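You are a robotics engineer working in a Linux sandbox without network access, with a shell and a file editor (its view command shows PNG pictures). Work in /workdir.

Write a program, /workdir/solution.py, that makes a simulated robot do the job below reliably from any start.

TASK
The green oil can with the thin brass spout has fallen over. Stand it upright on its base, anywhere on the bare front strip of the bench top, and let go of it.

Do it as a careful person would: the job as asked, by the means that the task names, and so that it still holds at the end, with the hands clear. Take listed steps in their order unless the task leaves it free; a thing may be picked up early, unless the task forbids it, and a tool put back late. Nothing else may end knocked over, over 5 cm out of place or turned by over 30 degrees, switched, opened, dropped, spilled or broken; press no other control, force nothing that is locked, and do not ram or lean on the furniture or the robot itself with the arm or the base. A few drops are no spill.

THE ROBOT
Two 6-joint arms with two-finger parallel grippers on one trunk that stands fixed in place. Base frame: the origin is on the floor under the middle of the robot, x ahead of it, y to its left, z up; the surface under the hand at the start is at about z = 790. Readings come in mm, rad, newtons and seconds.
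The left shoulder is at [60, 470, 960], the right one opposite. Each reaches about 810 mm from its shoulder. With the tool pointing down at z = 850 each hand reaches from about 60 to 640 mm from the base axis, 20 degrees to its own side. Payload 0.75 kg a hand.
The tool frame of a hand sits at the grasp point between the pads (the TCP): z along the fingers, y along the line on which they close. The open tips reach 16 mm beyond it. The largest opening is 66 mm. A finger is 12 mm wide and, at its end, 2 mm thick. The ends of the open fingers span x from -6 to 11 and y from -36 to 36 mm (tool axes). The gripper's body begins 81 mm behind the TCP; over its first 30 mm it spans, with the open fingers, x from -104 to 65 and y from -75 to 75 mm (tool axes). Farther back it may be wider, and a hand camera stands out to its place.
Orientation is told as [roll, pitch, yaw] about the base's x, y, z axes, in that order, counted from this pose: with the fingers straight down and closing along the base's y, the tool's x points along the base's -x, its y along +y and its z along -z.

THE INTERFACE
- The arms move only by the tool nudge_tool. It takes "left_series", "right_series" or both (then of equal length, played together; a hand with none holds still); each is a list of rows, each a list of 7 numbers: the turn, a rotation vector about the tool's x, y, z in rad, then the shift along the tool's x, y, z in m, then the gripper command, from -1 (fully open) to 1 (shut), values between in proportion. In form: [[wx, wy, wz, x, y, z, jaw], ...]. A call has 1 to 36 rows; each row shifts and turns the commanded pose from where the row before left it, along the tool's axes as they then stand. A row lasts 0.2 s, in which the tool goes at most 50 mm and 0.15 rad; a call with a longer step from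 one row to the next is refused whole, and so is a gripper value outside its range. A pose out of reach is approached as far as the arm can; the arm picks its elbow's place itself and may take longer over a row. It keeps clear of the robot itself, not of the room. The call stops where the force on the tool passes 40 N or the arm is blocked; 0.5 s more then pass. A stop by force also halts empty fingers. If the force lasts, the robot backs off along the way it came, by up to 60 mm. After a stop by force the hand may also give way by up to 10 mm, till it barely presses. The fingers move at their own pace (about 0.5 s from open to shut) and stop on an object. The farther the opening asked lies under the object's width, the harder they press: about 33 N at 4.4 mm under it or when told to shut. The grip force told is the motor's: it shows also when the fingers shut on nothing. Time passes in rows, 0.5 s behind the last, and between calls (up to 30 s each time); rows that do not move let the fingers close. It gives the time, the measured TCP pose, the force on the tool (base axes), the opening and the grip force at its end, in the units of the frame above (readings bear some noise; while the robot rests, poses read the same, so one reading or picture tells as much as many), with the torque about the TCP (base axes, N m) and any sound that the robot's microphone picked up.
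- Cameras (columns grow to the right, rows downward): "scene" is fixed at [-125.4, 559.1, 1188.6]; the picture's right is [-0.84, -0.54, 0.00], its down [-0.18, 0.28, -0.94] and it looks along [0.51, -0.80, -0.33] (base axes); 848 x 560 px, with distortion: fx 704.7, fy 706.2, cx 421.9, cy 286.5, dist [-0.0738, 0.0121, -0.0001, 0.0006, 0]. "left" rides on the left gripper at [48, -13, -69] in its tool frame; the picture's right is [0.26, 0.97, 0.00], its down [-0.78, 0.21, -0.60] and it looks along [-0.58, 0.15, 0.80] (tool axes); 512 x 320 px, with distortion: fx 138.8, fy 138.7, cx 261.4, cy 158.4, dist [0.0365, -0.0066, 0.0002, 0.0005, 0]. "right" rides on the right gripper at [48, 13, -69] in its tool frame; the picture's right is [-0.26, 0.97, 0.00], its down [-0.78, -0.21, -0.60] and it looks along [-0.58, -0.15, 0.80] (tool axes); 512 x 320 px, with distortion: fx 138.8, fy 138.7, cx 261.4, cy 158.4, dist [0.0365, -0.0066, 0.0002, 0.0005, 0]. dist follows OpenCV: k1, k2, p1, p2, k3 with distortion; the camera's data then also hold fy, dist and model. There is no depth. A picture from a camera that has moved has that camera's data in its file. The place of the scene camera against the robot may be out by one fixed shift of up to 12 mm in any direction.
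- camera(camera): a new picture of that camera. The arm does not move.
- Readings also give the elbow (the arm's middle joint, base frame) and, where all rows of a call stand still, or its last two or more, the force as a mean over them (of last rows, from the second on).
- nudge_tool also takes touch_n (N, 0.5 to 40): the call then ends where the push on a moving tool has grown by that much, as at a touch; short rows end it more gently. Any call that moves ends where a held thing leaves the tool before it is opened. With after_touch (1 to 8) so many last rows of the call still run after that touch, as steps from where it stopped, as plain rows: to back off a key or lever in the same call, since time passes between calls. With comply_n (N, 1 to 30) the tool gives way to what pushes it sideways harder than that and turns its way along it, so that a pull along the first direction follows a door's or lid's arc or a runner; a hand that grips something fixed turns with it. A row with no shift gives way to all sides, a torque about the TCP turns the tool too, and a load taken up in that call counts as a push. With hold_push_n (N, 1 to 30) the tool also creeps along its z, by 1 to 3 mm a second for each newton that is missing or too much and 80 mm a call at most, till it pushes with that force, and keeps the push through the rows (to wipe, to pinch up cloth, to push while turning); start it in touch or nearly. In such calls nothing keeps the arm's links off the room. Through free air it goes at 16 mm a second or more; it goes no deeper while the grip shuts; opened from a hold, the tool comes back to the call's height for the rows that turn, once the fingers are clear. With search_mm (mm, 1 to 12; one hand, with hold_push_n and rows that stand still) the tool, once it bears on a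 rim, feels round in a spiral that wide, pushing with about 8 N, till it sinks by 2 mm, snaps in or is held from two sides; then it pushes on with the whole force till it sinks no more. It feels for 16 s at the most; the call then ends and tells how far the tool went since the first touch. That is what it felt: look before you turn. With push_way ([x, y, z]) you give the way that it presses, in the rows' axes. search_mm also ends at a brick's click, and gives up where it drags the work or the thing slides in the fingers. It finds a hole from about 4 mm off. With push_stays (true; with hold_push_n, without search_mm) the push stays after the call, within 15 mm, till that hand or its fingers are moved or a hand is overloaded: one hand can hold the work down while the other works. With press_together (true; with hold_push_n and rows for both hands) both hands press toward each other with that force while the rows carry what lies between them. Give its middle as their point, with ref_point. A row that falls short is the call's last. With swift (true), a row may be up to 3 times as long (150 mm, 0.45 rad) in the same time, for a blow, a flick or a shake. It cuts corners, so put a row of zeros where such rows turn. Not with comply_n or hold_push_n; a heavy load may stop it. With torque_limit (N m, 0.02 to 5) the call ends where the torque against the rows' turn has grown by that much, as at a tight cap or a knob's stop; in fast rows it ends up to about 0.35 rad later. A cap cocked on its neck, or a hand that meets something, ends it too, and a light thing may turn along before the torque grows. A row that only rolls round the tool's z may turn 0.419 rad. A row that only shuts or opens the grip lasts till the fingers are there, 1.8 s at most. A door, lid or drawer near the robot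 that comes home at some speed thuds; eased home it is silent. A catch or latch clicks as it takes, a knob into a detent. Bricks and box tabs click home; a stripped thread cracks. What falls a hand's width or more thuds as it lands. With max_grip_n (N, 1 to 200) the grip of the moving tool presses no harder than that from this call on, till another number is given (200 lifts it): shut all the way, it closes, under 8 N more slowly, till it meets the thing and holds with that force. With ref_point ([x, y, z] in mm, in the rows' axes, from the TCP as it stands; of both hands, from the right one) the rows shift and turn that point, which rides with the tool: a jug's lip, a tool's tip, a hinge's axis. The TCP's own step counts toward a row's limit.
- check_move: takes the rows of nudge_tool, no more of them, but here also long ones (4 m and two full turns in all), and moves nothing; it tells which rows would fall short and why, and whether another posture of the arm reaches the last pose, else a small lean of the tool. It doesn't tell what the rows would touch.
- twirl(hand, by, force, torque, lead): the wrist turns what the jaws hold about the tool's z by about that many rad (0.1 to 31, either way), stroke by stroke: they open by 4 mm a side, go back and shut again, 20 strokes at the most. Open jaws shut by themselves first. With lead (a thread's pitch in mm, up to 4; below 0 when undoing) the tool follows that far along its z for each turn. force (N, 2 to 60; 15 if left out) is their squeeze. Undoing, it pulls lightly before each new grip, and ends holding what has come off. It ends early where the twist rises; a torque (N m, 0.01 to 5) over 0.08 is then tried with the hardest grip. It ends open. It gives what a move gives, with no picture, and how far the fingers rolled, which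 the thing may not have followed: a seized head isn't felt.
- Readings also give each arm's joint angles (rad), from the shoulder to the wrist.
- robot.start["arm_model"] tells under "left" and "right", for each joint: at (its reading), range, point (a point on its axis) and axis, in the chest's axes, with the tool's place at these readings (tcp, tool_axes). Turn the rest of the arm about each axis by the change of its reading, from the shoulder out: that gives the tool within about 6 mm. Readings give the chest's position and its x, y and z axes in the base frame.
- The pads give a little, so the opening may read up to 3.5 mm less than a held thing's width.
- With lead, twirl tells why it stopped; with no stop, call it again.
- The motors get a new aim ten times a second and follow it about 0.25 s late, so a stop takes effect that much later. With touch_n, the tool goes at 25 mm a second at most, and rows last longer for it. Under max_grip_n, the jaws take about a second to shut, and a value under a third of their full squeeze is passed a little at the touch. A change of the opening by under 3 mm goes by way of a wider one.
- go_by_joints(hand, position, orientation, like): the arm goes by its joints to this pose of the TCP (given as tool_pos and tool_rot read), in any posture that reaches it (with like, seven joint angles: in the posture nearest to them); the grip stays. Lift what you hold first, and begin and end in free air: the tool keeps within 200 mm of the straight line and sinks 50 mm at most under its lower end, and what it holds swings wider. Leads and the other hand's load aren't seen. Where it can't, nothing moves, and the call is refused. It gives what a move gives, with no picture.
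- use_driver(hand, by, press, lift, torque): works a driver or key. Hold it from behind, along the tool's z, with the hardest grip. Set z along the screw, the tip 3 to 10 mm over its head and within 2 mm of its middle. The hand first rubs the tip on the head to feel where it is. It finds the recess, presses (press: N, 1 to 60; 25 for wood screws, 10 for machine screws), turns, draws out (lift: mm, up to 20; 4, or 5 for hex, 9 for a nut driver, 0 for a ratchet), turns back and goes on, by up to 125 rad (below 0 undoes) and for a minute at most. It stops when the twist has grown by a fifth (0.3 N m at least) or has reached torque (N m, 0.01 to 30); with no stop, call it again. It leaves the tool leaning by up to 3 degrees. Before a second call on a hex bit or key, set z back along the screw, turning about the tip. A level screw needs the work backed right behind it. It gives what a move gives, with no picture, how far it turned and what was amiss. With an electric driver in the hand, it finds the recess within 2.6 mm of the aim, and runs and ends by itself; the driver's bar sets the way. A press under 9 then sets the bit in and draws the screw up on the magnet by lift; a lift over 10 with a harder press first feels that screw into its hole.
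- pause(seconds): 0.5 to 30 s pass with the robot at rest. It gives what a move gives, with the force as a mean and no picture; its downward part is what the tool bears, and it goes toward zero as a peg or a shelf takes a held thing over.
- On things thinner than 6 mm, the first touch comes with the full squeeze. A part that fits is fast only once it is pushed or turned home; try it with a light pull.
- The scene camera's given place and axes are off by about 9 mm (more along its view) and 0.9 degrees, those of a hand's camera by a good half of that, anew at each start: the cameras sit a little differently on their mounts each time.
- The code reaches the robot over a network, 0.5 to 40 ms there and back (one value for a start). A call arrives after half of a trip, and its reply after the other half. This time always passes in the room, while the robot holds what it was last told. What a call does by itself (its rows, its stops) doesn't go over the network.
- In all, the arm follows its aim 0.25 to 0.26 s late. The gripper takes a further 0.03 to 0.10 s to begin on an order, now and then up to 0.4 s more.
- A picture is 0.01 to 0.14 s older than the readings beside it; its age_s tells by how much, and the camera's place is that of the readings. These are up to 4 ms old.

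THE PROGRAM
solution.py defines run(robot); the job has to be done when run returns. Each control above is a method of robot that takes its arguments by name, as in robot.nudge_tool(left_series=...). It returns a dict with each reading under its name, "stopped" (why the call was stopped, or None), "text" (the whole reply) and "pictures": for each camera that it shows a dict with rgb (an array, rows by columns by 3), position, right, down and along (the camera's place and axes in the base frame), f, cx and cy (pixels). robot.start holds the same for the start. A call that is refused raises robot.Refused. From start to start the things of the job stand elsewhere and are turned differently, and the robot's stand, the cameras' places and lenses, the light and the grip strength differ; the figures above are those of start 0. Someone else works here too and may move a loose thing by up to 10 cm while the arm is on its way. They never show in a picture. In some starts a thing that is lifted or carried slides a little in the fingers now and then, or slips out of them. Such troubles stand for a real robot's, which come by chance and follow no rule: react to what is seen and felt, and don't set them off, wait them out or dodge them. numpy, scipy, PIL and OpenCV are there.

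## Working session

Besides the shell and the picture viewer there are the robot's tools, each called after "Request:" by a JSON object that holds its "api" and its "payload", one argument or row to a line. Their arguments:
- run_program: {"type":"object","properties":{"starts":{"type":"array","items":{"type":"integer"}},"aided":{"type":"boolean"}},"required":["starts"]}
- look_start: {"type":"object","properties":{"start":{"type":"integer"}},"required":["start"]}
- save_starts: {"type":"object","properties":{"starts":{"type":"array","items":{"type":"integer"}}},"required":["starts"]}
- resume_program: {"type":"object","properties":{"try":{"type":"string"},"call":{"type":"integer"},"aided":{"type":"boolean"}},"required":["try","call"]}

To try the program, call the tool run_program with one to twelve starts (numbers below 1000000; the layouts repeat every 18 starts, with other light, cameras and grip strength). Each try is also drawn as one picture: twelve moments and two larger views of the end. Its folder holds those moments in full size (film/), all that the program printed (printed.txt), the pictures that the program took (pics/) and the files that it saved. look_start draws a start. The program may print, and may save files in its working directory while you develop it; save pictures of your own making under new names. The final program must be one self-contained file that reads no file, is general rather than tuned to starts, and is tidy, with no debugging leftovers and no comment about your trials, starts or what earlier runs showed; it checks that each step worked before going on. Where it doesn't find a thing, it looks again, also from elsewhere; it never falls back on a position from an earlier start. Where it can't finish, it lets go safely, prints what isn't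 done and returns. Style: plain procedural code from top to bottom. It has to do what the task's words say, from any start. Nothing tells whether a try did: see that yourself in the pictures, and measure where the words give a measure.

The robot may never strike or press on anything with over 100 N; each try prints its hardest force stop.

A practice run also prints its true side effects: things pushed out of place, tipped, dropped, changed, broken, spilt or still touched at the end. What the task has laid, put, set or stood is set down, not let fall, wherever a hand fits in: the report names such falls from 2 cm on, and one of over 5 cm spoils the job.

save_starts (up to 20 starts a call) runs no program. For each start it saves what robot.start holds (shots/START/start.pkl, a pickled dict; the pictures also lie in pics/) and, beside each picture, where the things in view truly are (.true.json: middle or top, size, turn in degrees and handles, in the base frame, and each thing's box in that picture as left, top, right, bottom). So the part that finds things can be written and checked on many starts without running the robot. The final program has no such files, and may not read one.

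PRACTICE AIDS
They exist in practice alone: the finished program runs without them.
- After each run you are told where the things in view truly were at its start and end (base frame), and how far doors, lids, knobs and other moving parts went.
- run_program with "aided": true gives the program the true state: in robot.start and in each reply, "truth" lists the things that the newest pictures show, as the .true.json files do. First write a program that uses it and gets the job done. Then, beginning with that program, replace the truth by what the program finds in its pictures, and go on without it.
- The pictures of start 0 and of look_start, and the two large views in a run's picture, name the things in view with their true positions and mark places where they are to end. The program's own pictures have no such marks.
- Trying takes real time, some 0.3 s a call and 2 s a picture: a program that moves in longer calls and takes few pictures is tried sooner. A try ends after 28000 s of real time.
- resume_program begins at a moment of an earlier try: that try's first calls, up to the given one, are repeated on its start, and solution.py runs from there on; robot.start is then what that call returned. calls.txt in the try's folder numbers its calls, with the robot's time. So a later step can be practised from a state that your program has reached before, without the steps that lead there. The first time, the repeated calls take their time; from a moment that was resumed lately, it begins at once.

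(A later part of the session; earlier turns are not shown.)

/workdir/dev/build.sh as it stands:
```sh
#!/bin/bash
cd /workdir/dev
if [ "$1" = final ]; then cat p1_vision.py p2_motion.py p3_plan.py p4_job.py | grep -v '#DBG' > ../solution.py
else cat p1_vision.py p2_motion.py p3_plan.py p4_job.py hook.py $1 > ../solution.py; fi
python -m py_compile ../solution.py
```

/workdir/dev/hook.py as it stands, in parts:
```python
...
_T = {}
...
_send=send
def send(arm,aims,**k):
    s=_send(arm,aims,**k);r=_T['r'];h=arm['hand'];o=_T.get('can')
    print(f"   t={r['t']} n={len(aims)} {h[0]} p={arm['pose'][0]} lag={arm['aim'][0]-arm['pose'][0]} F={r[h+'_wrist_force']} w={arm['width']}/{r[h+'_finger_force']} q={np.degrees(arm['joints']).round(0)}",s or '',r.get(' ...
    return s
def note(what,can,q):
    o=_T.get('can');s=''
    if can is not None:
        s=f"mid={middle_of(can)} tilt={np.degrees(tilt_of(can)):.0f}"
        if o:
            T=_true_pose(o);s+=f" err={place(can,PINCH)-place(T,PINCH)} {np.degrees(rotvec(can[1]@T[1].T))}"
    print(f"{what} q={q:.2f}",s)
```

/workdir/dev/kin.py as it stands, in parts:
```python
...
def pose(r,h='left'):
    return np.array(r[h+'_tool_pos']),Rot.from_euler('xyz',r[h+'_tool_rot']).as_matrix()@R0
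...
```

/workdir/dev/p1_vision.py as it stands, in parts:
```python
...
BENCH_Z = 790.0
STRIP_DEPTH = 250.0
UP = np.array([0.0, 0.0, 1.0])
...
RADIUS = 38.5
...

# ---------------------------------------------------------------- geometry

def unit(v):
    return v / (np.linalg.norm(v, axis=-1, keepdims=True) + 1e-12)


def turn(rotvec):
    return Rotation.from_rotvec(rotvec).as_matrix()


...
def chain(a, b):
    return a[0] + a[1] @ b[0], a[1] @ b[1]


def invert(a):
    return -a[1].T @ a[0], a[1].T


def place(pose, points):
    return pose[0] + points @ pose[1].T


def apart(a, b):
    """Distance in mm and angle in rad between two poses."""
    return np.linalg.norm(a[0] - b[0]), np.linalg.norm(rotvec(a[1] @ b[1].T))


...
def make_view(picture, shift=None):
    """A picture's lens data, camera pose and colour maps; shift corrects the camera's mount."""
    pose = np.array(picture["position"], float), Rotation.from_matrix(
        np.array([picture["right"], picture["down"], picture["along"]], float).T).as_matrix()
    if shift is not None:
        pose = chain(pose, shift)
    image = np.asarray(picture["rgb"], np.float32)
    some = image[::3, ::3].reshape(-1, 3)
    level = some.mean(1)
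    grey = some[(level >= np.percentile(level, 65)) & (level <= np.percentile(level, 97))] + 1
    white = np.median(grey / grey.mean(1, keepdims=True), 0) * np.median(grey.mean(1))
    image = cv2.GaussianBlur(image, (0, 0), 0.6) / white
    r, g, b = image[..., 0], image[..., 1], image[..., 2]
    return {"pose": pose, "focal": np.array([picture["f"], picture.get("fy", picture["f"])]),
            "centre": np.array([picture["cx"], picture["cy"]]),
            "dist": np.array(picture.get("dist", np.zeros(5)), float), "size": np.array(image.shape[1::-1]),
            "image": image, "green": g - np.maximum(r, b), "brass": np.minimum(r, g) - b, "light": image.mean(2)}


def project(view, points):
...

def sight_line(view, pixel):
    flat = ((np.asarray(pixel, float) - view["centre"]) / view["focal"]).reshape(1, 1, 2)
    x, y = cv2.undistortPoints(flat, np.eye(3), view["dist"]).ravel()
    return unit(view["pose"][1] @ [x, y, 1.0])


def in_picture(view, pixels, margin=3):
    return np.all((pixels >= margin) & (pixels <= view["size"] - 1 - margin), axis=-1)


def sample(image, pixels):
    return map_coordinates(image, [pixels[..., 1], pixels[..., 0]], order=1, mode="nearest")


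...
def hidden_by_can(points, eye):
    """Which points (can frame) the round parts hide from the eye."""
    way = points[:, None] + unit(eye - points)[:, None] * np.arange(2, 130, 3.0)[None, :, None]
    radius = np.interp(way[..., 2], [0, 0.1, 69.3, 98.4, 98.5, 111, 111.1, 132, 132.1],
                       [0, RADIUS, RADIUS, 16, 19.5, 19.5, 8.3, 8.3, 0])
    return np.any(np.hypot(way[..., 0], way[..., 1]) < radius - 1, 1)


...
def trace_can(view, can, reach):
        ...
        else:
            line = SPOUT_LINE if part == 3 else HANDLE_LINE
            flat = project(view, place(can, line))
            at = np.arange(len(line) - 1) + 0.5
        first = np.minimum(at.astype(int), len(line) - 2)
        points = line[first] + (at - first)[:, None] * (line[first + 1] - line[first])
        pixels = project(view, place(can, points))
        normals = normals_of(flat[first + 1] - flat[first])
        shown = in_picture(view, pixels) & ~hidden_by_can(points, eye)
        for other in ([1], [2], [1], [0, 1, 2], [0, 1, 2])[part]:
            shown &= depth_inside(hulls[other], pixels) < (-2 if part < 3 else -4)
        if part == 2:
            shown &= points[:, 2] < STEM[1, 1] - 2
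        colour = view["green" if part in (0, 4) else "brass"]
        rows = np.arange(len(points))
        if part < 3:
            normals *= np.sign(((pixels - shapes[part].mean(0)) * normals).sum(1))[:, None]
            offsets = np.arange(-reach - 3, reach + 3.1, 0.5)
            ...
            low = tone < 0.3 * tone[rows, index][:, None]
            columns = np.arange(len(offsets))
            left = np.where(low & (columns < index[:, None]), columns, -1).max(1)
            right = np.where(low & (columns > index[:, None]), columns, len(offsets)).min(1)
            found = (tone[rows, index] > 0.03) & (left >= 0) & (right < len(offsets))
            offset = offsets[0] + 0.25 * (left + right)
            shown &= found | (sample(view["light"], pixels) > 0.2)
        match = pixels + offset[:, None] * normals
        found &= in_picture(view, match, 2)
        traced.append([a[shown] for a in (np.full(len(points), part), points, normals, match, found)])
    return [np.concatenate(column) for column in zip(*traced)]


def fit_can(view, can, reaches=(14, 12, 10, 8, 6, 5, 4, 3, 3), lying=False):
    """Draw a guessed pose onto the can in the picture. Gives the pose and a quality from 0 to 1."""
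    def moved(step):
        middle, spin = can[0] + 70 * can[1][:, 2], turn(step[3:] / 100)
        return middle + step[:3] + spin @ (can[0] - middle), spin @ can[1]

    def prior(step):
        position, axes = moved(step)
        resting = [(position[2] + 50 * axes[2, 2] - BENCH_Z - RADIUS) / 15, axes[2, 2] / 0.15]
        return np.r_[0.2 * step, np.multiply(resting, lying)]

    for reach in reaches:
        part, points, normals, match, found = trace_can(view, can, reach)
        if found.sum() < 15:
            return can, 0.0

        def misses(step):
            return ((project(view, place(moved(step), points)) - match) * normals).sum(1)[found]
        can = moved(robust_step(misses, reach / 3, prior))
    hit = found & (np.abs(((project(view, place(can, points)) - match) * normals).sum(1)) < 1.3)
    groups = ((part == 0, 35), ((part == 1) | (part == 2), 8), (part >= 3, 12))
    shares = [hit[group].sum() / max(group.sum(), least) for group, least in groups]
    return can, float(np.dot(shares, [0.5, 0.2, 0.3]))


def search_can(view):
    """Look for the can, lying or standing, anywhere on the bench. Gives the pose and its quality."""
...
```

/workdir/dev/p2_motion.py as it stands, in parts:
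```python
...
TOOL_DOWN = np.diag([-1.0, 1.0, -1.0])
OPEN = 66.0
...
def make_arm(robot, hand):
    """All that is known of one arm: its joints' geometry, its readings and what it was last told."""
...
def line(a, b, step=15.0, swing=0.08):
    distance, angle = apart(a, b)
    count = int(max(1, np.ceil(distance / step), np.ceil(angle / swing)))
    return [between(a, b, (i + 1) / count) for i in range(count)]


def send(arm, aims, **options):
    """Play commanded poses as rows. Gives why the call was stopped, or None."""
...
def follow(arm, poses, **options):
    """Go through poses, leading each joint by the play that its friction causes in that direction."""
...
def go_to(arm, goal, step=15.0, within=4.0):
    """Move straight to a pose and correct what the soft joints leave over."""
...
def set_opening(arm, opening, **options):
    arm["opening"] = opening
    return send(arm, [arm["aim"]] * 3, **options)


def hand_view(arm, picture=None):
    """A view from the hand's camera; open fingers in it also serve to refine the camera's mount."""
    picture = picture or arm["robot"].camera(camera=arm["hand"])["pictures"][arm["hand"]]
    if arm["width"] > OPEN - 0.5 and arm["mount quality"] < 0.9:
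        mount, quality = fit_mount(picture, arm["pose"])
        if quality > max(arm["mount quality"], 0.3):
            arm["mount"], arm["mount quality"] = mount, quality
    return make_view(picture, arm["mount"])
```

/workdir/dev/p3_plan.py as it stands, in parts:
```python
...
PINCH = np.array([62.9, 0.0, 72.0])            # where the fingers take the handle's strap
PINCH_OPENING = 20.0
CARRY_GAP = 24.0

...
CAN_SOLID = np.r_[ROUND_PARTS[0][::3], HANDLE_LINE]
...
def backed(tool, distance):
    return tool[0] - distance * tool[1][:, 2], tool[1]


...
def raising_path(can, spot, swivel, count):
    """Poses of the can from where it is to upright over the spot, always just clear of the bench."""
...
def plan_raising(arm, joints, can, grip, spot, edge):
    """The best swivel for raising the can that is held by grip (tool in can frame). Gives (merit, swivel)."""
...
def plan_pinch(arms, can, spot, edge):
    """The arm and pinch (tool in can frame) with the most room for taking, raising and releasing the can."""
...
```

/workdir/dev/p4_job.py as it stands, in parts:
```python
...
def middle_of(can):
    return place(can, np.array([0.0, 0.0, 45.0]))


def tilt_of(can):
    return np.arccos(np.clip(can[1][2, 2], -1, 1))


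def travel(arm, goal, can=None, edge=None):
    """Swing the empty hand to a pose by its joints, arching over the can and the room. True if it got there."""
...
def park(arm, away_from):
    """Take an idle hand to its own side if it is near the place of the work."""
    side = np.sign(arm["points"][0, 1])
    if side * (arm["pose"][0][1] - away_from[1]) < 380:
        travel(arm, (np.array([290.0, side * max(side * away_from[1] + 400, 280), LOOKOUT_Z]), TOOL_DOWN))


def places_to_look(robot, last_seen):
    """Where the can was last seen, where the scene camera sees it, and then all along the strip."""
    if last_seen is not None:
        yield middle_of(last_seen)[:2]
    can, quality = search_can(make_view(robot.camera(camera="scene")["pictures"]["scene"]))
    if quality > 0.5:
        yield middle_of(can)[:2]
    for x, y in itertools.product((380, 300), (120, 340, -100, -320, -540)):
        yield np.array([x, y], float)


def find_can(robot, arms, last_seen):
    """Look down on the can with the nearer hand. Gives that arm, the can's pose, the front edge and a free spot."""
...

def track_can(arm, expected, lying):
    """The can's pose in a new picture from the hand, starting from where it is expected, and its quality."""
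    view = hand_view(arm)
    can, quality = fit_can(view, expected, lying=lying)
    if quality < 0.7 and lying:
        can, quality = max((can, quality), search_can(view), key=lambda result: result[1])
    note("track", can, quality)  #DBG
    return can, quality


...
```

```bash
cd /workdir/dev; python - <<'E'
s=open('p1_vision.py').read()
s=s.replace('''

# ---------------------------------------------------------------- geometry''','''# Blade and knuckle of a shut finger, as corners of two convex pieces.
FINGER_PIECES = [[(7, 0, 17), (-3, 0, 17), (7, 3, 17), (14, 16, -15), (22, 22, -41), (22, 5, -41), (-25, 4, -45)],
                 [(22, 5, -41), (22, 28, -41), (22, 31, -46), (22, 30, -64), (22, 6, -64), (-25, 4, -45), (-25, 6, -75)]]


# ---------------------------------------------------------------- geometry''',1)
s=s.replace('''"light": image.mean(2)}''','''"light": image.mean(2),
            "fingers": np.zeros(image.shape[:2], np.float32)}''')
s=s.replace('''def sight_line(''','''def mask_fingers(view, tool, width):
    for piece, side in itertools.product(FINGER_PIECES, (1, -1)):
        corners = project(view, place(tool, np.add(piece, [0, width / 2, 0]) * [1, side, 1]))
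        cv2.fillConvexPoly(view["fingers"], cv2.convexHull(np.clip(corners, -3000, 3000).astype(np.int32)), 1.0)
    view["fingers"] = cv2.dilate(view["fingers"], np.ones((7, 7)))


def sight_line(''')
s=s.replace('''        shown = in_picture(view, pixels) & ~hidden_by_can(points, eye)
''','''        shown = in_picture(view, pixels) & ~hidden_by_can(points, eye) & (sample(view["fingers"], pixels) < 0.5)
''')
s=s.replace('''        found &= in_picture(view, match, 2)
''','''        found &= in_picture(view, match, 2) & (sample(view["fingers"], match) < 0.5)
''')
s=s.replace('''    hit = found & (np.abs(((project(view, place(can, points)) - match) * normals).sum(1)) < 1.3)
''','''    allowed = np.maximum(1.3, view["focal"][0] / np.linalg.norm(place(can, points) - view["pose"][0], axis=1))
    hit = found & (np.abs(((project(view, place(can, points)) - match) * normals).sum(1)) < allowed)
''')
open('p1_vision.py','w').write(s)
s=open('p2_motion.py').read()
s=s.replace('''    return make_view(picture, arm["mount"])
''','''    view = make_view(picture, arm["mount"])
    mask_fingers(view, arm["pose"], arm["width"])
    return view


def scene_view(robot):
    return make_view(robot.camera(camera="scene")["pictures"]["scene"])
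''')
open('p2_motion.py','w').write(s)
s=open('p4_job.py').read()
s=s.replace('make_view(robot.camera(camera="scene")["pictures"]["scene"])','scene_view(robot)')
s=s[:s.index('def track_can')]+'''def track_can(arm, expected):
    """The lying can's pose in a new picture from the hand, and its quality."""
    view = hand_view(arm)
    can, quality = fit_can(view, expected, lying=True)
    if quality < 0.65:
        can, quality = max((can, quality), search_can(view), key=lambda result: result[1])
    note("track", can, quality)  #DBG
    return can, quality


def is_holding(arm):
    return 1.0 < arm["width"] < 9.0


def take_handle(arm, can, grip, edge):
    """Approach the handle step by step, looking each time, and pinch it. Gives the can's pose or None."""
    first = can
    if not travel(arm, backed(chain(can, grip), 110), can, edge):
        return None
    for back in (70, 42, 22, 0):
        can, quality = track_can(arm, can)
        if quality < 0.45 or np.linalg.norm(middle_of(can) - middle_of(first)) > 55:
            return None
        arm["opening"] = PINCH_OPENING
        if go_to(arm, backed(chain(can, grip), back), 12 if back > 30 else 5, 2.5):
            return None
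    set_opening(arm, 0)
    return can if is_holding(arm) else None


def watch(arm, point):
    """Point the idle hand and its camera at a place from that arm's own side."""
    way = unit(np.array([0.25, -0.72 * np.sign(arm["points"][0, 1]), -0.65]))
    axes = turn(unit(np.cross(-UP, way)) * np.arccos(-way[2])) @ TOOL_DOWN
    for distance in (230, 300, 380):
        if travel(arm, (point - distance * way, axes)):
            return


def lock_on(view, can):
    """Fit a can that may be turned in the pinch and is seen some way off its expected place."""
    scale = view["focal"][0] / np.linalg.norm(view["pose"][0] - middle_of(can))
    reaches = np.maximum(np.round(scale * np.array([24, 20, 16, 12, 10, 8, 6, 4, 3, 2, 0])), 3)
    best = None, 0.0
    for pivot, right, down in itertools.product((0, 0.45, -0.45, 0.9, -0.9), (0, 28, -28), (0, 28, -28)):
        spin = turn(np.array([pivot, 0, 0]))
        position, axes = chain(can, (PINCH - spin @ PINCH, spin))
        result = fit_can(view, (position + view["pose"][1] @ [right, down, 0], axes), reaches)
        best = max(best, result, key=lambda result: result[1])
        if best[1] > 0.75:
            break
    return best


def held_can(arm, idle, grip):
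    """The held can's pose from the hand's readings, turned about the pinch to agree with the other cameras."""
    can = chain(arm["pose"], invert(grip))
    axis = np.zeros(3)
    for view, weight in ((hand_view(idle), 1.0), (scene_view(arm["robot"]), 3.0)):
        seen, quality = lock_on(view, can)
        note("held", seen, quality)  #DBG
        if quality > 0.6:
            axis += weight * seen[1][:, 2]
    if not axis.any() or unit(axis) @ can[1][:, 2] > np.cos(0.2):
        axis += can[1][:, 2]
    spin = turn(unit(np.cross(can[1][:, 2], axis)) * np.arccos(np.clip(unit(axis) @ can[1][:, 2], -1, 1)))
    pinch = place(can, PINCH)
    return pinch + spin @ (can[0] - pinch), spin @ can[1]


def raise_can(arm, idle, can, spot, edge):
    """Lift the held can and turn it upright over the spot. Gives its pose, or None."""
    for attempt in range(4):
        grip = chain(invert(can), arm["pose"])
        swivel = plan_raising(arm, arm["joints"], can, grip, spot, edge)[1]
        print("swivel", swivel)  #DBG
        if swivel is None:
            return None
        count = int(3 + 12 * np.hypot(tilt_of(can), swivel))
        tools = [chain(pose, grip) for pose in raising_path(can, spot, swivel, count)]
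        go_to(arm, tools[0], 5)
        if is_holding(arm):
            follow(arm, tools[1:])
        if not is_holding(arm):
            return None
        if attempt == 0:
            watch(idle, np.r_[spot, BENCH_Z + 100])
        can = held_can(arm, idle, grip)
        note("fused", can, 1)  #DBG
        if tilt_of(can) < 0.09:
            return can
    return None


def set_down(arm, can):
    down = arm["pose"][1].T @ -UP
    for _ in range(3):
        send(arm, [arm["aim"]] * 10, hold_push_n=4, push_way=[float(v) for v in down])
        print(_T['r']['text'][:600])  #DBG


def run(robot):
    arms = [make_arm(robot, hand) for hand in ("left", "right")]
    can, quality = max((search_can(hand_view(arm, robot.start["pictures"][arm["hand"]])) for arm in arms), key=lambda r: r[1])
    arm, can, edge, spot = find_can(robot, arms, can if quality > 0.5 else None)
    arm, grip = plan_pinch(sorted(arms, key=lambda other: other is not arm), can, spot, edge)
    idle = arms[arm is arms[0]]
    park(idle, middle_of(can))
    near = take_handle(arm, can, grip, edge)
    if near is None:
        return
    shift = (middle_of(near) - middle_of(can))[:2]
    spot, edge = spot + shift, (edge[0] + shift, edge[1])
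    can = raise_can(arm, idle, near, spot, edge)
    if can is None:
        return
    grip = chain(invert(can), arm["pose"])
    set_down(arm, can)
    can = held_can(arm, idle, grip)
    set_opening(arm, PINCH_OPENING)
    go_to(arm, backed(arm["pose"], 70), 6)
    note("end", *lock_on(hand_view(arm), can))
    note("end", *lock_on(hand_view(idle), can))
'''
open('p4_job.py','w').write(s)
E
./build.sh
```

```text
(no output)
```

Request:
{"api": "run_program", "payload": {
  "starts": [0],
  "aided": true
}}

```text
start 0: the program ran to its end; ended at 56 s after 31 calls; force stops 0; side effects: none; picture: runs/008_start0/film.png
truly, at the start (base frame, mm): oil can middle [292.0, 140.0, 832.0], turned -82.0 degrees; assembly bench front strip top [360.0, -130.0, 790.0], turned -90.0 degrees; marker pen middle [360.0, -90.0, 799.0], turned -90.0 degrees; cap feed button middle [540.0, -195.0, 840.0], slid to -0.0 (shut 0.0, open 4.0); spring feed button middle [540.0, -247.0, 840.0], slid to -0.0 (shut 0.0, open 4.0); test button middle [540.0, -299.0, 840.0], slid to -0.0 (shut 0.0, open 4.0); belt switch middle [603.0, -195.0, 849.0], turned to 0.0 degrees (shut -50.0, open 50.0); reset button middle [540.0, -351.0, 840.0], slid to -0.0 (shut 0.0, open 4.0); air valve middle [603.0, -259.0, 849.0], turned to 90.0 degrees (shut 0.0, open 90.0); main switch middle [603.0, -323.0, 849.0], turned to 90.0 degrees (shut 0.0, open 90.0); emergency stop middle [598.0, -403.0, 862.0], slid to 0.0 (shut 0.0, open 8.0); wide-bore cylinder body middle [547.0, -502.0, 806.0], turned -90.0 degrees; tester guard lid middle [724.0, -320.0, 849.0], turned to -0.0 degrees (shut 0.0, open 100.0); fallen cylinder cap middle [667.0, 238.0, 795.0], turned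 -70.0 degrees; wide-bore cylinder body middle [603.0, -501.0, 806.0], turned 51.0 degrees; narrow-bore cylinder body middle [546.0, -564.0, 806.0], turned -43.0 degrees
truly, at the end (base frame, mm): oil can middle [328.0, 114.0, 883.0], turned 10.0 degrees; assembly bench front strip top [360.0, -130.0, 790.0], turned -90.0 degrees; marker pen middle [360.0, -90.0, 799.0], turned -90.0 degrees; fallen cylinder cap middle [667.0, 238.0, 795.0], turned -70.0 degrees; cap feed button middle [540.0, -195.0, 840.0], slid to -0.0 (shut 0.0, open 4.0); spring feed button middle [540.0, -247.0, 840.0], slid to -0.0 (shut 0.0, open 4.0); belt switch middle [603.0, -195.0, 849.0], turned to 0.0 degrees (shut -50.0, open 50.0); wide-bore cylinder body middle [773.0, 305.0, 829.0], turned -75.0 degrees; test button middle [540.0, -299.0, 840.0], slid to -0.0 (shut 0.0, open 4.0); air valve middle [603.0, -259.0, 849.0], turned to 90.0 degrees (shut 0.0, open 90.0); spring shuttle middle [805.0, 86.0, 810.0], slid to 0.0 (shut 0.0, open 69.0); reset button middle [540.0, -351.0, 840.0], slid to -0.0 (shut 0.0, open 4.0); main switch middle [603.0, -323.0, 849.0], turned to 90.0 degrees (shut 0.0, open 90.0)
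truly, parts that move: cap feed button slides from 0 (shut) to 4 (open) mm: -0 at the start, -0 to -0 on the way, -0 at the end; spring feed button slides from 0 (shut) to 4 (open) mm: -0 at the start, -0 to -0 on the way, -0 at the end; test button slides from 0 (shut) to 4 (open) mm: -0 at the start, -0 to -0 on the way, -0 at the end; belt switch turns from -50 (shut) to 50 (open) degrees: 0 at the start, 0 to 0 on the way, 0 at the end; reset button slides from 0 (shut) to 4 (open) mm: -0 at the start, -0 to -0 on the way, -0 at the end; air valve turns from 0 (shut) to 90 (open) degrees: 90 at the start, 90 to 90 on the way, 90 at the end; main switch turns from 0 (shut) to 90 (open) degrees: 90 at the start, 90 to 90 on the way, 90 at the end; emergency stop slides from 0 (shut) to 8 (open) mm: 0 at the start, 0 to 0 on the way, 0 at the end
l_pos: [421.3, 138.5, 867.8]
left_tool_rot: [-0.036, 0.946, 1.735]
left_wrist_force: [-3.0, 1.0, 5.9]
left_mean force: [-1.39, 0.88, 5.96]
left_torque: [0.12, 0.02, 0.07]
left_grip_width: 3.0
left_finger_force: 33.5
left_joint angles: [0.485, 0.41, 0.0, 2.018, 1.587, 0.674, 0.911]
left_elbow: [214.0, 389.0, 1211.0]
right_tool_pos: [297.2, -40.9, 1031.0]
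right_tool_rot: [0.817, -0.251, -0.106]
right_wrist_force: [0.1, -1.7, 3.9]
right_mean force: [0.61, -1.07, 4.52]
right_torque: [-0.26, 0.06, 0.16]
right_grip_width: 66.0
right_finger_force: 0.0
right_joint angles: [0.991, 0.0, 
   t=40.5 n=10 l p=[421.4 138.4 867.6] lag=[-3.2  2.6 30.5] F=[-0.4, -1.2, 6.6] w=3.0/32.2 q=[ 28.  24. 116.  91.  39.  52.]   ([328.0, 115.0, 884.0], 10.0, 1, 850.0)
t: 40.5
left_tool_pos: [421.4, 138.4, 867.6]
left_tool_rot: [-0.038, 0.946, 1.733]
left_wrist_force: [-0.4, -1.2, 6.6]
left_mean force: [-1.67, -0.05, 6.78]
left_torque: [0.25, 0.01, 0.15]
left_grip_width: 3.0
left_finger_force: 32.2
left_joint angles: [0.485, 0.412, 0.0, 2.018, 1.59, 0.674, 0.908]
left_elbow: [214.0, 389.0, 1211.0]
right_tool_pos: [297.1, -41.0, 1030.7]
right_tool_rot: [0.817, -0.251, -0.106]
right_wrist_force: [-0.4, -2.0, 2.3]
right_mean force: [-0.67, -1.95, 3.76]
right_torque: [-0.2, 0.05, 0.11]
right_grip_width: 66.0
right_finger_force: 0.1
right_joint angles: [0.993, 0.
held q=0.93 mid=[356.  127.5 829.9] tilt=1 err=[-1.4  6.3 -5.6] [-1.5 -0.4 -1.1]
held q=0.84 mid=[367.3 117.7 837.6] tilt=1 err=[8.9 0.5 2.5] [-1.6 -0.8  2.5]
   t=43.1 n=3 l p=[421.4 138.3 867.6] lag=[-3.2  2.7 30.5] F=[-0.2, 0.6, -0.4] w=20.0/0.1 q=[ 28.  24. 116.  91.  39.  52.]   ([328.0, 114.0, 883.0], 10.0, 0, 850.0)
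   t=46.2 n=13 l p=[406.9 194.  879.6] lag=[-0.   3.  47.7] F=[12.0, -6.1, -8.3] w=20.0/0.1 q=[ 21.  17. 124.  87.  43.  50.]   ([328.0, 114.0, 883.0], 10.0, 0, 850.0)
   t=48.0 n=6 l p=[407.1 195.4 880.3] lag=[ 2.5  1.  50.7] F=[0.4, -1.3, -10.2] w=20.0/0.0 q=[ 20.  17. 124.  87.  44.  50.]   ([328.0, 114.0, 883.0], 10.0, 0, 850.0)
   t=49.7 n=6 l p=[408.5 192.9 882.9] lag=[ 1.8 -0.5 51. ] F=[1.7, 0.6, -9.2] w=20.0/0.1 q=[ 20.  17. 123.  86.  44.  50.]   ([328.0, 114.0, 883.0], 10.0, 0, 850.0)
   t=51.4 n=6 l p=[408.9 192.9 883.7] lag=[ 2.  -0.1 50.3] F=[1.0, 0.8, -9.6] w=20.0/0.1 q=[ 20.  17. 123.  86.  44.  50.]   ([328.0, 114.0, 883.0], 10.0, 0, 850.0)
end q=0.74 mid=[362.3 120.1 835.4] tilt=0 err=[4.2 1.1 0.4] [-0.5 -0.1  0.1]
end q=0.92 mid=[356.1 127.4 829.3] tilt=1 err=[-1.8  7.5 -5.8] [-0.6  0.  -0.8]
```

```bash
cd /workdir/dev; grep -E '^(   t=|track|survey|held|fused|plan|swivel)' ../runs/008_start0/printed.txt | cut -c1-200 | head -32; grep -n -B1 -A3 'chest axes' ../runs/008_start0/printed.txt | head
```

```text
   t=3.4 n=8 r p=[ 289.9 -282.1 1071.4] lag=[-2.5 -3.5  1. ] F=[9.4, 8.8, 3.4] w=66.0/0.1 q=[ 39. -12. 101.   0.  91.  39.]   ([292.0, 140.0, 832.0], -82.0, 91, 818.0)
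   t=5.2 n=6 l p=[ 272.6  118.2 1067.7] lag=[-2.5 -0.1 11.2] F=[1.6, -1.8, -7.3] w=66.0/0.0 q=[59. 11. 75. -0. 95. 59.]   ([292.0, 140.0, 832.0], -82.0, 91, 818.0)
survey q=0.98 mid=[340.3 117.1 820.1] tilt=87 err=[-4.8 -0.2 -1.2] [-4.9  3.3 -0.7]
plan left [1.0, 1.0, 0.0, 0.66, 20.73] 55 45 [ 72.  37.  89. -42.  58. 101.]
   t=9.2 n=10 l p=[258.4  36.2 909.5] lag=[-1.9  1.1 -7.5] F=[1.3, -1.1, 5.8] w=66.0/0.1 q=[ 80.  29.  86. -37.  72.  98.]   ([292.0, 140.0, 832.0], -82.0, 91, 818.0)
track q=0.86 mid=[344.7 124.4 824.3] tilt=89 err=[ 1.   7.5 -3.7] [0.6 2.1 0.4]
   t=11.0 n=5 l p=[286.3  43.1 873.8] lag=[ 0.7 -0.6 -3.6] F=[-5.1, 16.2, 1.7] w=19.7/0.0 q=[ 77.  35.  83. -39.  73.  97.]   ([292.0, 140.0, 832.0], -82.0, 91, 818.0)
track q=0.74 mid=[346.1 124.7 825.4] tilt=90 err=[ 2.1  8.3 -4.5] [ 1.9  1.  -0.1]
   t=12.5 n=4 l p=[303.   49.  850.8] lag=[-1.3  2.5 -7.3] F=[-1.1, -2.1, 5.8] w=19.7/0.0 q=[ 75.  37.  84. -42.  70.  98.]   ([292.0, 140.0, 832.0], -82.0, 91, 818.0)
track q=0.55 mid=[346.3 124.6 826.2] tilt=91 err=[ 2.4  8.1 -3.9] [ 2.   0.7 -0. ]
   t=14.5 n=5 l p=[313.8  54.2 835.1] lag=[-0.3  2.4 -6.7] F=[-1.1, 2.6, 5.2] w=19.7/0.0 q=[ 74.  39.  85. -43.  68.  99.]   ([292.0, 140.0, 832.0], -82.0, 91, 818.0)
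track q=0.51 mid=[346.9 124.6 827.1] tilt=91 err=[ 2.8  8.4 -3.9] [ 2.7 -0.  -0.3]
   t=16.4 n=6 l p=[327.9  59.1 819.7] lag=[-1.   2.9 -8.1] F=[-1.4, -1.5, 5.6] w=19.7/0.1 q=[ 72.  41.  85. -45.  66. 100.]   ([292.0, 140.0, 832.0], -82.0, 91, 818.0)
   t=17.8 n=3 l p=[327.9  60.4 816.7] lag=[-1.   1.6 -5.1] F=[-3.5, 12.7, 3.6] w=3.1/33.5 q=[ 72.  41.  85. -45.  66. 100.]   ([292.0, 141.0, 833.0], -82.0, 91, 815.0)
swivel 1.8325957145940461
   t=20.0 n=7 l p=[326.7  62.1 831.8] lag=[ 2.  -5.2 20.3] F=[0.4, -3.4, -13.3] w=3.4/33.2 q=[ 72.  40.  85. -44.  68.  98.]   ([289.0, 144.0, 840.0], -81.0, 90, 830.0)
   t=21.3 n=4 l p=[327.9  60.1 842.8] lag=[ 1.4 -3.4 18.7] F=[6.0, -16.1, -11.9] w=3.4/32.5 q=[ 72.  38.  85. -44.  68.  98.]   ([290.0, 142.0, 849.0], -81.0, 90, 841.0)
   t=28.6 n=33 l p=[415.5 140.7 883.8] lag=[ 2.7  0.3 14.3] F=[13.2, -7.8, -10.2] w=3.1/32.7 q=[ 28.  21. 115.  82.  39.  62.]   ([322.0, 120.0, 897.0], 9.0, 2, 866.0)
   t=32.5 n=17 r p=[ 297.9  -40.8 1032.8] lag=[-0.2  1.1 -6.4] F=[1.6, 0.1, 6.2] w=66.0/0.0 q=[ 57.   0. 109.  25.  26.  39.]   ([322.0, 120.0, 898.0], 9.0, 2, 866.0)
held q=0.88 mid=[349.6 130.9 846.2] tilt=1 err=[-2.9  4.6 -3.9] [ 0.8 -0.1 -2.2]
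held q=0.83 mid=[360.9 123.6 853. ] tilt=1 err=[7.8 0.6 3.2] [ 1.1 -0.2  1. ]
fused q=1.00 mid=[355.7 126.4 855.2] tilt=1 err=[2.7 3.4 5.1] [ 1.2 -0.   1. ]
   t=35.5 n=10 l p=[419.  139.2 872.9] lag=[-0.8  1.8 25.2] F=[1.1, 0.4, 3.0] w=3.1/33.1 q=[ 28.  23. 116.  89.  39.  54.]   ([325.0, 119.0, 884.0], 9.0, 4, 855.0)
   t=38.0 n=10 l p=[421.3 138.5 867.8] lag=[-3.1  2.5 30.3] F=[-3.0, 1.0, 5.9] w=3.0/33.5 q=[ 28.  23. 116.  91.  39.  52.]   ([328.0, 115.0, 884.0], 10.0, 1, 850.0)
   t=40.5 n=10 l p=[421.4 138.4 867.6] lag=[-3.2  2.6 30.5] F=[-0.4, -1.2, 6.6] w=3.0/32.2 q=[ 28.  24. 116.  91.  39.  52.]   ([328.0, 115.0, 884.0], 10.0, 1, 850.0)
held q=0.93 mid=[356.  127.5 829.9] tilt=1 err=[-1.4  6.3 -5.6] [-1.5 -0.4 -1.1]
held q=0.84 mid=[367.3 117.7 837.6] tilt=1 err=[8.9 0.5 2.5] [-1.6 -0.8  2.5]
   t=43.1 n=3 l p=[421.4 138.3 867.6] lag=[-3.2  2.7 30.5] F=[-0.2, 0.6, -0.4] w=20.0/0.1 q=[ 28.  24. 116.  91.  39.  52.]   ([328.0, 114.0, 883.0], 10.0, 0, 850.0)
   t=46.2 n=13 l p=[406.9 194.  879.6] lag=[-0.   3.  47.7] F=[12.0, -6.1, -8.3] w=20.0/0.1 q=[ 21.  17. 124.  87.  43.  50.]   ([328.0, 114.0, 883.0], 10.0, 0, 850.0)
   t=48.0 n=6 l p=[407.1 195.4 880.3] lag=[ 2.5  1.  50.7] F=[0.4, -1.3, -10.2] w=20.0/0.0 q=[ 20.  17. 124.  87.  44.  50.]   ([328.0, 114.0, 883.0], 10.0, 0, 850.0)
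   t=49.7 n=6 l p=[408.5 192.9 882.9] lag=[ 1.8 -0.5 51. ] F=[1.7, 0.6, -9.2] w=20.0/0.1 q=[ 20.  17. 123.  86.  44.  50.]   ([328.0, 114.0, 883.0], 10.0, 0, 850.0)
   t=51.4 n=6 l p=[408.9 192.9 883.7] lag=[ 2.  -0.1 50.3] F=[1.0, 0.8, -9.6] w=20.0/0.1 q=[ 20.  17. 123.  86.  44.  50.]   ([328.0, 114.0, 883.0], 10.0, 0, 850.0)
```

View /workdir/runs/008_start0/film.png

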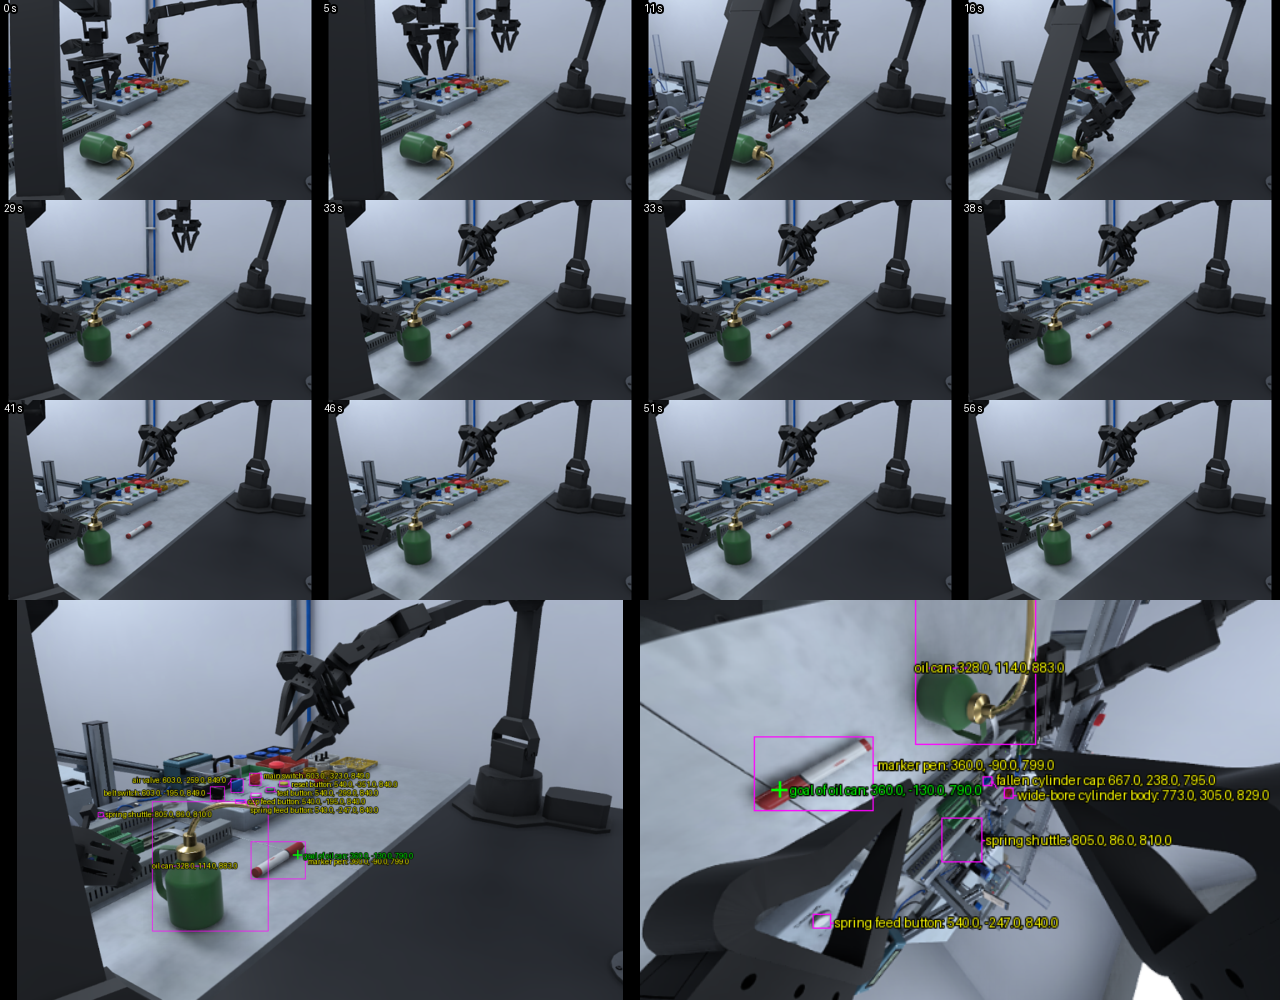

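```bash
cd /workdir/dev; python - <<'E'
s=open('p3_plan.py').read().replace("CARRY_GAP = 24.0","CARRY_GAP = 27.0");open('p3_plan.py','w').write(s)
s=open('p4_job.py').read()
a=s.index('def track_can');b=s.index('def watch(')
s=s[:a]+'''def is_holding(arm):
    return 1.0 < arm["width"] < 9.0


def take_handle(arm, can, grip, edge):
    """Approach the handle step by step, looking each time, and pinch it. Gives the can's pose or None."""
    if not travel(arm, backed(chain(can, grip), 110), can, edge):
        return None
    for back, least, drift in ((70, 0.55, 55), (42, 0.45, 20), (22, 0.35, 10), (0, 0.3, 8)):
        view = hand_view(arm)
        seen, quality = fit_can(view, can, lying=tilt_of(can) > 0.8)
        if back == 70 and quality < 0.7:
            seen, quality = max((seen, quality), search_can(view), key=lambda result: result[1])
        note("track", seen, quality)  #DBG
        if quality < least or np.linalg.norm(place(seen, PINCH) - place(can, PINCH)) > drift or apart(seen, can)[1] > 0.5:
            return None
        can, goal = seen, backed(chain(seen, grip), back)
        arm["opening"] = PINCH_OPENING
        if go_to(arm, goal, 12 if back > 30 else 5, 2.5) or apart(arm["pose"], goal)[0] > 8:
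            return None
    set_opening(arm, 0)
    return can if is_holding(arm) else None


'''+s[b:]
s=s[:s.index('def raise_can')]+'''def raise_can(arm, idle, can, spot, edge):
    """Lift the held can and turn it upright over the spot. Gives its last known pose."""
    for attempt in range(4):
        grip = chain(invert(can), arm["pose"])
        swivel = plan_raising(arm, arm["joints"], can, grip, spot, edge)[1]
        print("swivel", swivel)  #DBG
        if swivel is None:
            break
        count = int(3 + 12 * np.hypot(tilt_of(can), swivel))
        tools = [chain(pose, grip) for pose in raising_path(can, spot, swivel, count)]
        go_to(arm, tools[0], 5)
        if is_holding(arm):
            follow(arm, tools[1:])
        if not is_holding(arm):
            break
        if attempt == 0:
            watch(idle, np.r_[spot, BENCH_Z + 100])
        can = held_can(arm, idle, grip)
        note("fused", can, 1)  #DBG
        if tilt_of(can) < 0.09:
            break
    return can


def set_down(arm, can):
    """Lower the held can until the bench stops the hand, then ease off the push. Gives the can's pose."""
    held = chain(invert(arm["pose"]), can)
    height = place(can, CAN_SOLID)[:, 2].min() - BENCH_Z
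    follow(arm, line(arm["pose"], (arm["pose"][0] - max(height - 20, 3) * UP, arm["pose"][1]), 3))
    levels = [arm["pose"][0][2]]
    while len(levels) < 22 and is_holding(arm):
        if send(arm, [(arm["aim"][0] - 4 * UP, arm["aim"][1])]):
            break
        levels.append(arm["pose"][0][2])
        if len(levels) > 3 and levels[-4] - levels[-1] < 3.5 and levels[-1] - arm["aim"][0][2] > 13:
            send(arm, line(arm["aim"], (arm["aim"][0] + 10 * UP, arm["aim"][1]), 5))
            break
    return chain(arm["pose"], held)


def let_go(arm):
    """Open the pinch, draw the fingers straight out of the handle and only then open them wide."""
    set_opening(arm, max(PINCH_OPENING, arm["opening"]))
    away = backed(arm["pose"], 80)
    go_to(arm, (away[0] + 15 * UP, away[1]), 6, 10)
    set_opening(arm, OPEN)


def stands_on_strip(can, edge):
    return tilt_of(can) < 0.35 and RADIUS - 5 < (can[0][:2] - edge[0]) @ edge[1] < STRIP_DEPTH - RADIUS + 5


def run(robot):
    arms = [make_arm(robot, hand) for hand in ("left", "right")]
    can, quality = max((search_can(hand_view(arm, robot.start["pictures"][arm["hand"]])) for arm in arms),
                       key=lambda result: result[1])
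    can = can if quality > 0.5 else None
    for _ in range(7):
        found = find_can(robot, arms, can)
        if found is None:
            print("Not done: the oil can, or a free place for it, was not found.")
            return
        arm, can, edge, spot = found
        if stands_on_strip(can, edge):
            print("The oil can stands on the front strip.")
            return
        arm, grip = plan_pinch(sorted(arms, key=lambda other: other is not arm), can, spot, edge)
        if arm is None:
            print("Not done: the oil can's handle is out of reach.")
            return
        idle = arms[1] if arm is arms[0] else arms[0]
        park(idle, middle_of(can))

        pinched = take_handle(arm, can, grip, edge)
        if pinched is not None:
            # The close look places the can better; the spot and the edge were seen beside it and go along.
            shift = (middle_of(pinched) - middle_of(can))[:2]
            spot, edge = spot + shift, (edge[0] + shift, edge[1])
            can = raise_can(arm, idle, pinched, spot, edge)
            if is_holding(arm):
                can = set_down(arm, can)
        let_go(arm)

        if tilt_of(can) < 0.35:
            for view in (hand_view(idle), hand_view(arm)):
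                seen, quality = lock_on(view, can)
                note("end", seen, quality)  #DBG
                if quality > 0.65 and stands_on_strip(seen, edge):
                    print("The oil can stands on the front strip.")
                    return
    print("Not done: the oil can was not seen standing on the front strip.")
'''
open('p4_job.py','w').write(s)
s=open('hook.py').read()
s=s.replace('''def send(arm,aims,**k):''','''_L=open('log.txt','w')
_print=print
def print(*a):
    _print(*a,file=_L,flush=True)
    if isinstance(a[0],str) and a[0].startswith(('The oil','Not done')): _print(*a)
def send(arm,aims,**k):''')
open('hook.py','w').write(s)
E
./build.sh; cat > last.sh <<'E'
#!/bin/bash
# usage: last.sh runnumber [width] [grep]
d=$(ls -d /workdir/runs/${1}*|tail -1); echo $d; grep -E "${3:-.}" $d/log.txt | sed 's/\.0\b//g; s/  */ /g' | cut -c1-${2:-200}
E
```

```text
(no output)
```

Request:
{"api": "run_program", "payload": {
  "starts": [7,13,10],
  "aided": true
}}

```text
start 7: the program ran to its end; ended at 198 s after 70 calls; force stops 1, the hardest at 40 N; side effects: none; picture: runs/009_start7/film.png
truly, at the start (base frame, mm): oil can middle [339.0, 176.0, 799.0], turned -86.0 degrees; assembly bench front strip top [410.0, -130.0, 790.0], turned -90.0 degrees; marker pen middle [410.0, -50.0, 799.0], turned -89.0 degrees; cap feed button middle [590.0, -195.0, 840.0], slid to -0.0 (shut 0.0, open 4.0); spring feed button middle [590.0, -247.0, 840.0], slid to -0.0 (shut 0.0, open 4.0); test button middle [590.0, -299.0, 840.0], slid to -0.0 (shut 0.0, open 4.0); belt switch middle [653.0, -195.0, 849.0], turned to 0.0 degrees (shut -50.0, open 50.0); air valve middle [653.0, -259.0, 849.0], turned to 90.0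 degrees (shut 0.0, open 90.0); main switch middle [653.0, -323.0, 849.0], turned to 90.0 degrees (shut 0.0, open 90.0)
truly, at the end (base frame, mm): oil can middle [388.0, 173.0, 823.0], turned 83.0 degrees; assembly bench front strip top [410.0, -130.0, 790.0], turned -90.0 degrees; marker pen middle [410.0, -50.0, 799.0], turned -89.0 degrees; test button middle [590.0, -299.0, 840.0], slid to -0.0 (shut 0.0, open 4.0); spring feed button middle [590.0, -247.0, 840.0], slid to -0.0 (shut 0.0, open 4.0); reset button middle [590.0, -351.0, 840.0], slid to -0.0 (shut 0.0, open 4.0); cap feed button middle [590.0, -195.0, 840.0], slid to -0.0 (shut 0.0, open 4.0); air valve middle [653.0, -259.0, 849.0], turned to 90.0 degrees (shut 0.0, open 90.0); main switch middle [653.0, -323.0, 849.0], turned to 90.0 degrees (shut 0.0, open 90.0); emergency stop middle [648.0, -403.0, 862.0], slid to 0.0 (shut 0.0, open 8.0); belt switch middle [653.0, -195.0, 849.0], turned to 0.0 degrees (shut -50.0, open 50.0); fallen cylinder cap middle [717.0, 238.0, 795.0], turned -70.0 degrees
truly, parts that move: cap feed button slides from 0 (shut) to 4 (open) mm: -0 at the start, -0 to -0 on the way, -0 at the end; spring feed button slides from 0 (shut) to 4 (open) mm: -0 at the start, -0 to -0 on the way, -0 at the end; test button slides from 0 (shut) to 4 (open) mm: -0 at the start, -0 to -0 on the way, -0 at the end; belt switch turns from -50 (shut) to 50 (open) degrees: 0 at the start, 0 to 0 on the way, 0 at the end; air valve turns from 0 (shut) to 90 (open) degrees: 90 at the start, 90 to 90 on the way, 90 at the end; main switch turns from 0 (shut) to 90 (open) degrees: 90 at the start, 90 to 90 on the way, 90 at the end; reset button slides from 0 (shut) to 4 (open) mm: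 -0 at the start, -0 to -0 on the way, -0 at the end; emergency stop slides from 0 (shut) to 8 (open) mm: 0 at the start, 0 to 0 on the way, 0 at the end
Not done: the oil can was not seen standing on the front strip.

start 13: the program ran to its end; ended at 59 s after 35 calls; force stops 0; side effects: none; picture: runs/009_start13/film.png
truly, at the start (base frame, mm): oil can middle [347.0, 136.0, 832.0], turned -95.0 degrees; assembly bench front strip top [410.0, -130.0, 790.0], turned -90.0 degrees; marker pen middle [429.0, -106.0, 799.0], turned -95.0 degrees; cap feed button middle [590.0, -195.0, 840.0], slid to -0.0 (shut 0.0, open 4.0); spring feed button middle [590.0, -247.0, 840.0], slid to -0.0 (shut 0.0, open 4.0); test button middle [590.0, -299.0, 840.0], slid to -0.0 (shut 0.0, open 4.0); belt switch middle [653.0, -195.0, 849.0], turned to 0.0 degrees (shut -50.0, open 50.0)
truly, at the end (base frame, mm): oil can middle [430.0, 83.0, 883.0], turned 143.0 degrees; assembly bench front strip top [410.0, -130.0, 790.0], turned -90.0 degrees; marker pen middle [429.0, -106.0, 799.0], turned -95.0 degrees; cap feed button middle [590.0, -195.0, 840.0], slid to -0.0 (shut 0.0, open 4.0); spring feed button middle [590.0, -247.0, 840.0], slid to -0.0 (shut 0.0, open 4.0); belt switch middle [653.0, -195.0, 849.0], turned to 0.0 degrees (shut -50.0, open 50.0); test button middle [590.0, -299.0, 840.0], slid to -0.0 (shut 0.0, open 4.0); air valve middle [653.0, -259.0, 849.0], turned to 90.0 degrees (shut 0.0, open 90.0); fallen cylinder cap middle [717.0, 238.0, 795.0], turned -70.0 degrees
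truly, parts that move: cap feed button slides from 0 (shut) to 4 (open) mm: -0 at the start, -0 to -0 on the way, -0 at the end; spring feed button slides from 0 (shut) to 4 (open) mm: -0 at the start, -0 to -0 on the way, -0 at the end; test button slides from 0 (shut) to 4 (open) mm: -0 at the start, -0 to -0 on the way, -0 at the end; belt switch turns from -50 (shut) to 50 (open) degrees: 0 at the start, 0 to 0 on the way, 0 at the end; reset button slides from 0 (shut) to 4 (open) mm: -0 at the start, -0 to -0 on the way, -0 at the end; air valve turns from 0 (shut) to 90 (open) degrees: 90 at the start, 90 to 90 on the way, 90 at the end; main switch turns from 0 (shut) to 90 (open) degrees: 90 at the start, 90 to 90 on the way, 90 at the end; emergency stop slides from 0 (shut) to 8 (open) mm: 0 at the start, 0 to 0 on the way, 0 at the end
The oil can stands on the front strip.

start 10: the program ran to its end; ended at 51 s after 34 calls; force stops 0; side effects: none; picture: runs/009_start10/film.png
truly, at the start (base frame, mm): oil can middle [292.0, 190.0, 832.0], turned -82.0 degrees; assembly bench front strip top [360.0, -80.0, 790.0], turned -90.0 degrees; marker pen middle [360.0, 15.0, 799.0], turned -90.0 degrees; cap feed button middle [540.0, -145.0, 840.0], slid to -0.0 (shut 0.0, open 4.0); spring feed button middle [540.0, -197.0, 840.0], slid to -0.0 (shut 0.0, open 4.0); test button middle [540.0, -249.0, 840.0], slid to -0.0 (shut 0.0, open 4.0); belt switch middle [603.0, -145.0, 849.0], turned to 0.0 degrees (shut -50.0, open 50.0); fallen cylinder cap middle [667.0, 288.0, 795.0], turned -70.0 degrees; reset button middle [540.0, -301.0, 840.0], slid to -0.0 (shut 0.0, open 4.0); air valve middle [603.0, -209.0, 849.0],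 turned to 90.0 degrees (shut 0.0, open 90.0); main switch middle [603.0, -273.0, 849.0], turned to 90.0 degrees (shut 0.0, open 90.0)
truly, at the end (base frame, mm): oil can middle [319.0, 158.0, 883.0], turned 13.0 degrees; assembly bench front strip top [360.0, -80.0, 790.0], turned -90.0 degrees; marker pen middle [360.0, 15.0, 799.0], turned -90.0 degrees; fallen cylinder cap middle [667.0, 288.0, 795.0], turned -70.0 degrees; spring feed button middle [540.0, -197.0, 840.0], slid to -0.0 (shut 0.0, open 4.0); test button middle [540.0, -249.0, 840.0], slid to -0.0 (shut 0.0, open 4.0); wide-bore cylinder body middle [773.0, 355.0, 829.0], turned -75.0 degrees; spring shuttle middle [805.0, 136.0, 810.0], slid to 0.0 (shut 0.0, open 69.0)
truly, parts that move: cap feed button slides from 0 (shut) to 4 (open) mm: -0 at the start, -0 to -0 on the way, -0 at the end; spring feed button slides from 0 (shut) to 4 (open) mm: -0 at the start, -0 to -0 on the way, -0 at the end; test button slides from 0 (shut) to 4 (open) mm: -0 at the start, -0 to -0 on the way, -0 at the end; belt switch turns from -50 (shut) to 50 (open) degrees: 0 at the start, 0 to 0 on the way, 0 at the end; reset button slides from 0 (shut) to 4 (open) mm: -0 at the start, -0 to -0 on the way, -0 at the end; air valve turns from 0 (shut) to 90 (open) degrees: 90 at the start, 90 to 90 on the way, 90 at the end; main switch turns from 0 (shut) to 90 (open) degrees: 90 at the start, 90 to 90 on the way, 90 at the end; emergency stop slides from 0 (shut) to 8 (open) mm: 0 at the start, 0 to 0 on the way, 0 at the end
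The oil can stands on the front strip.
```

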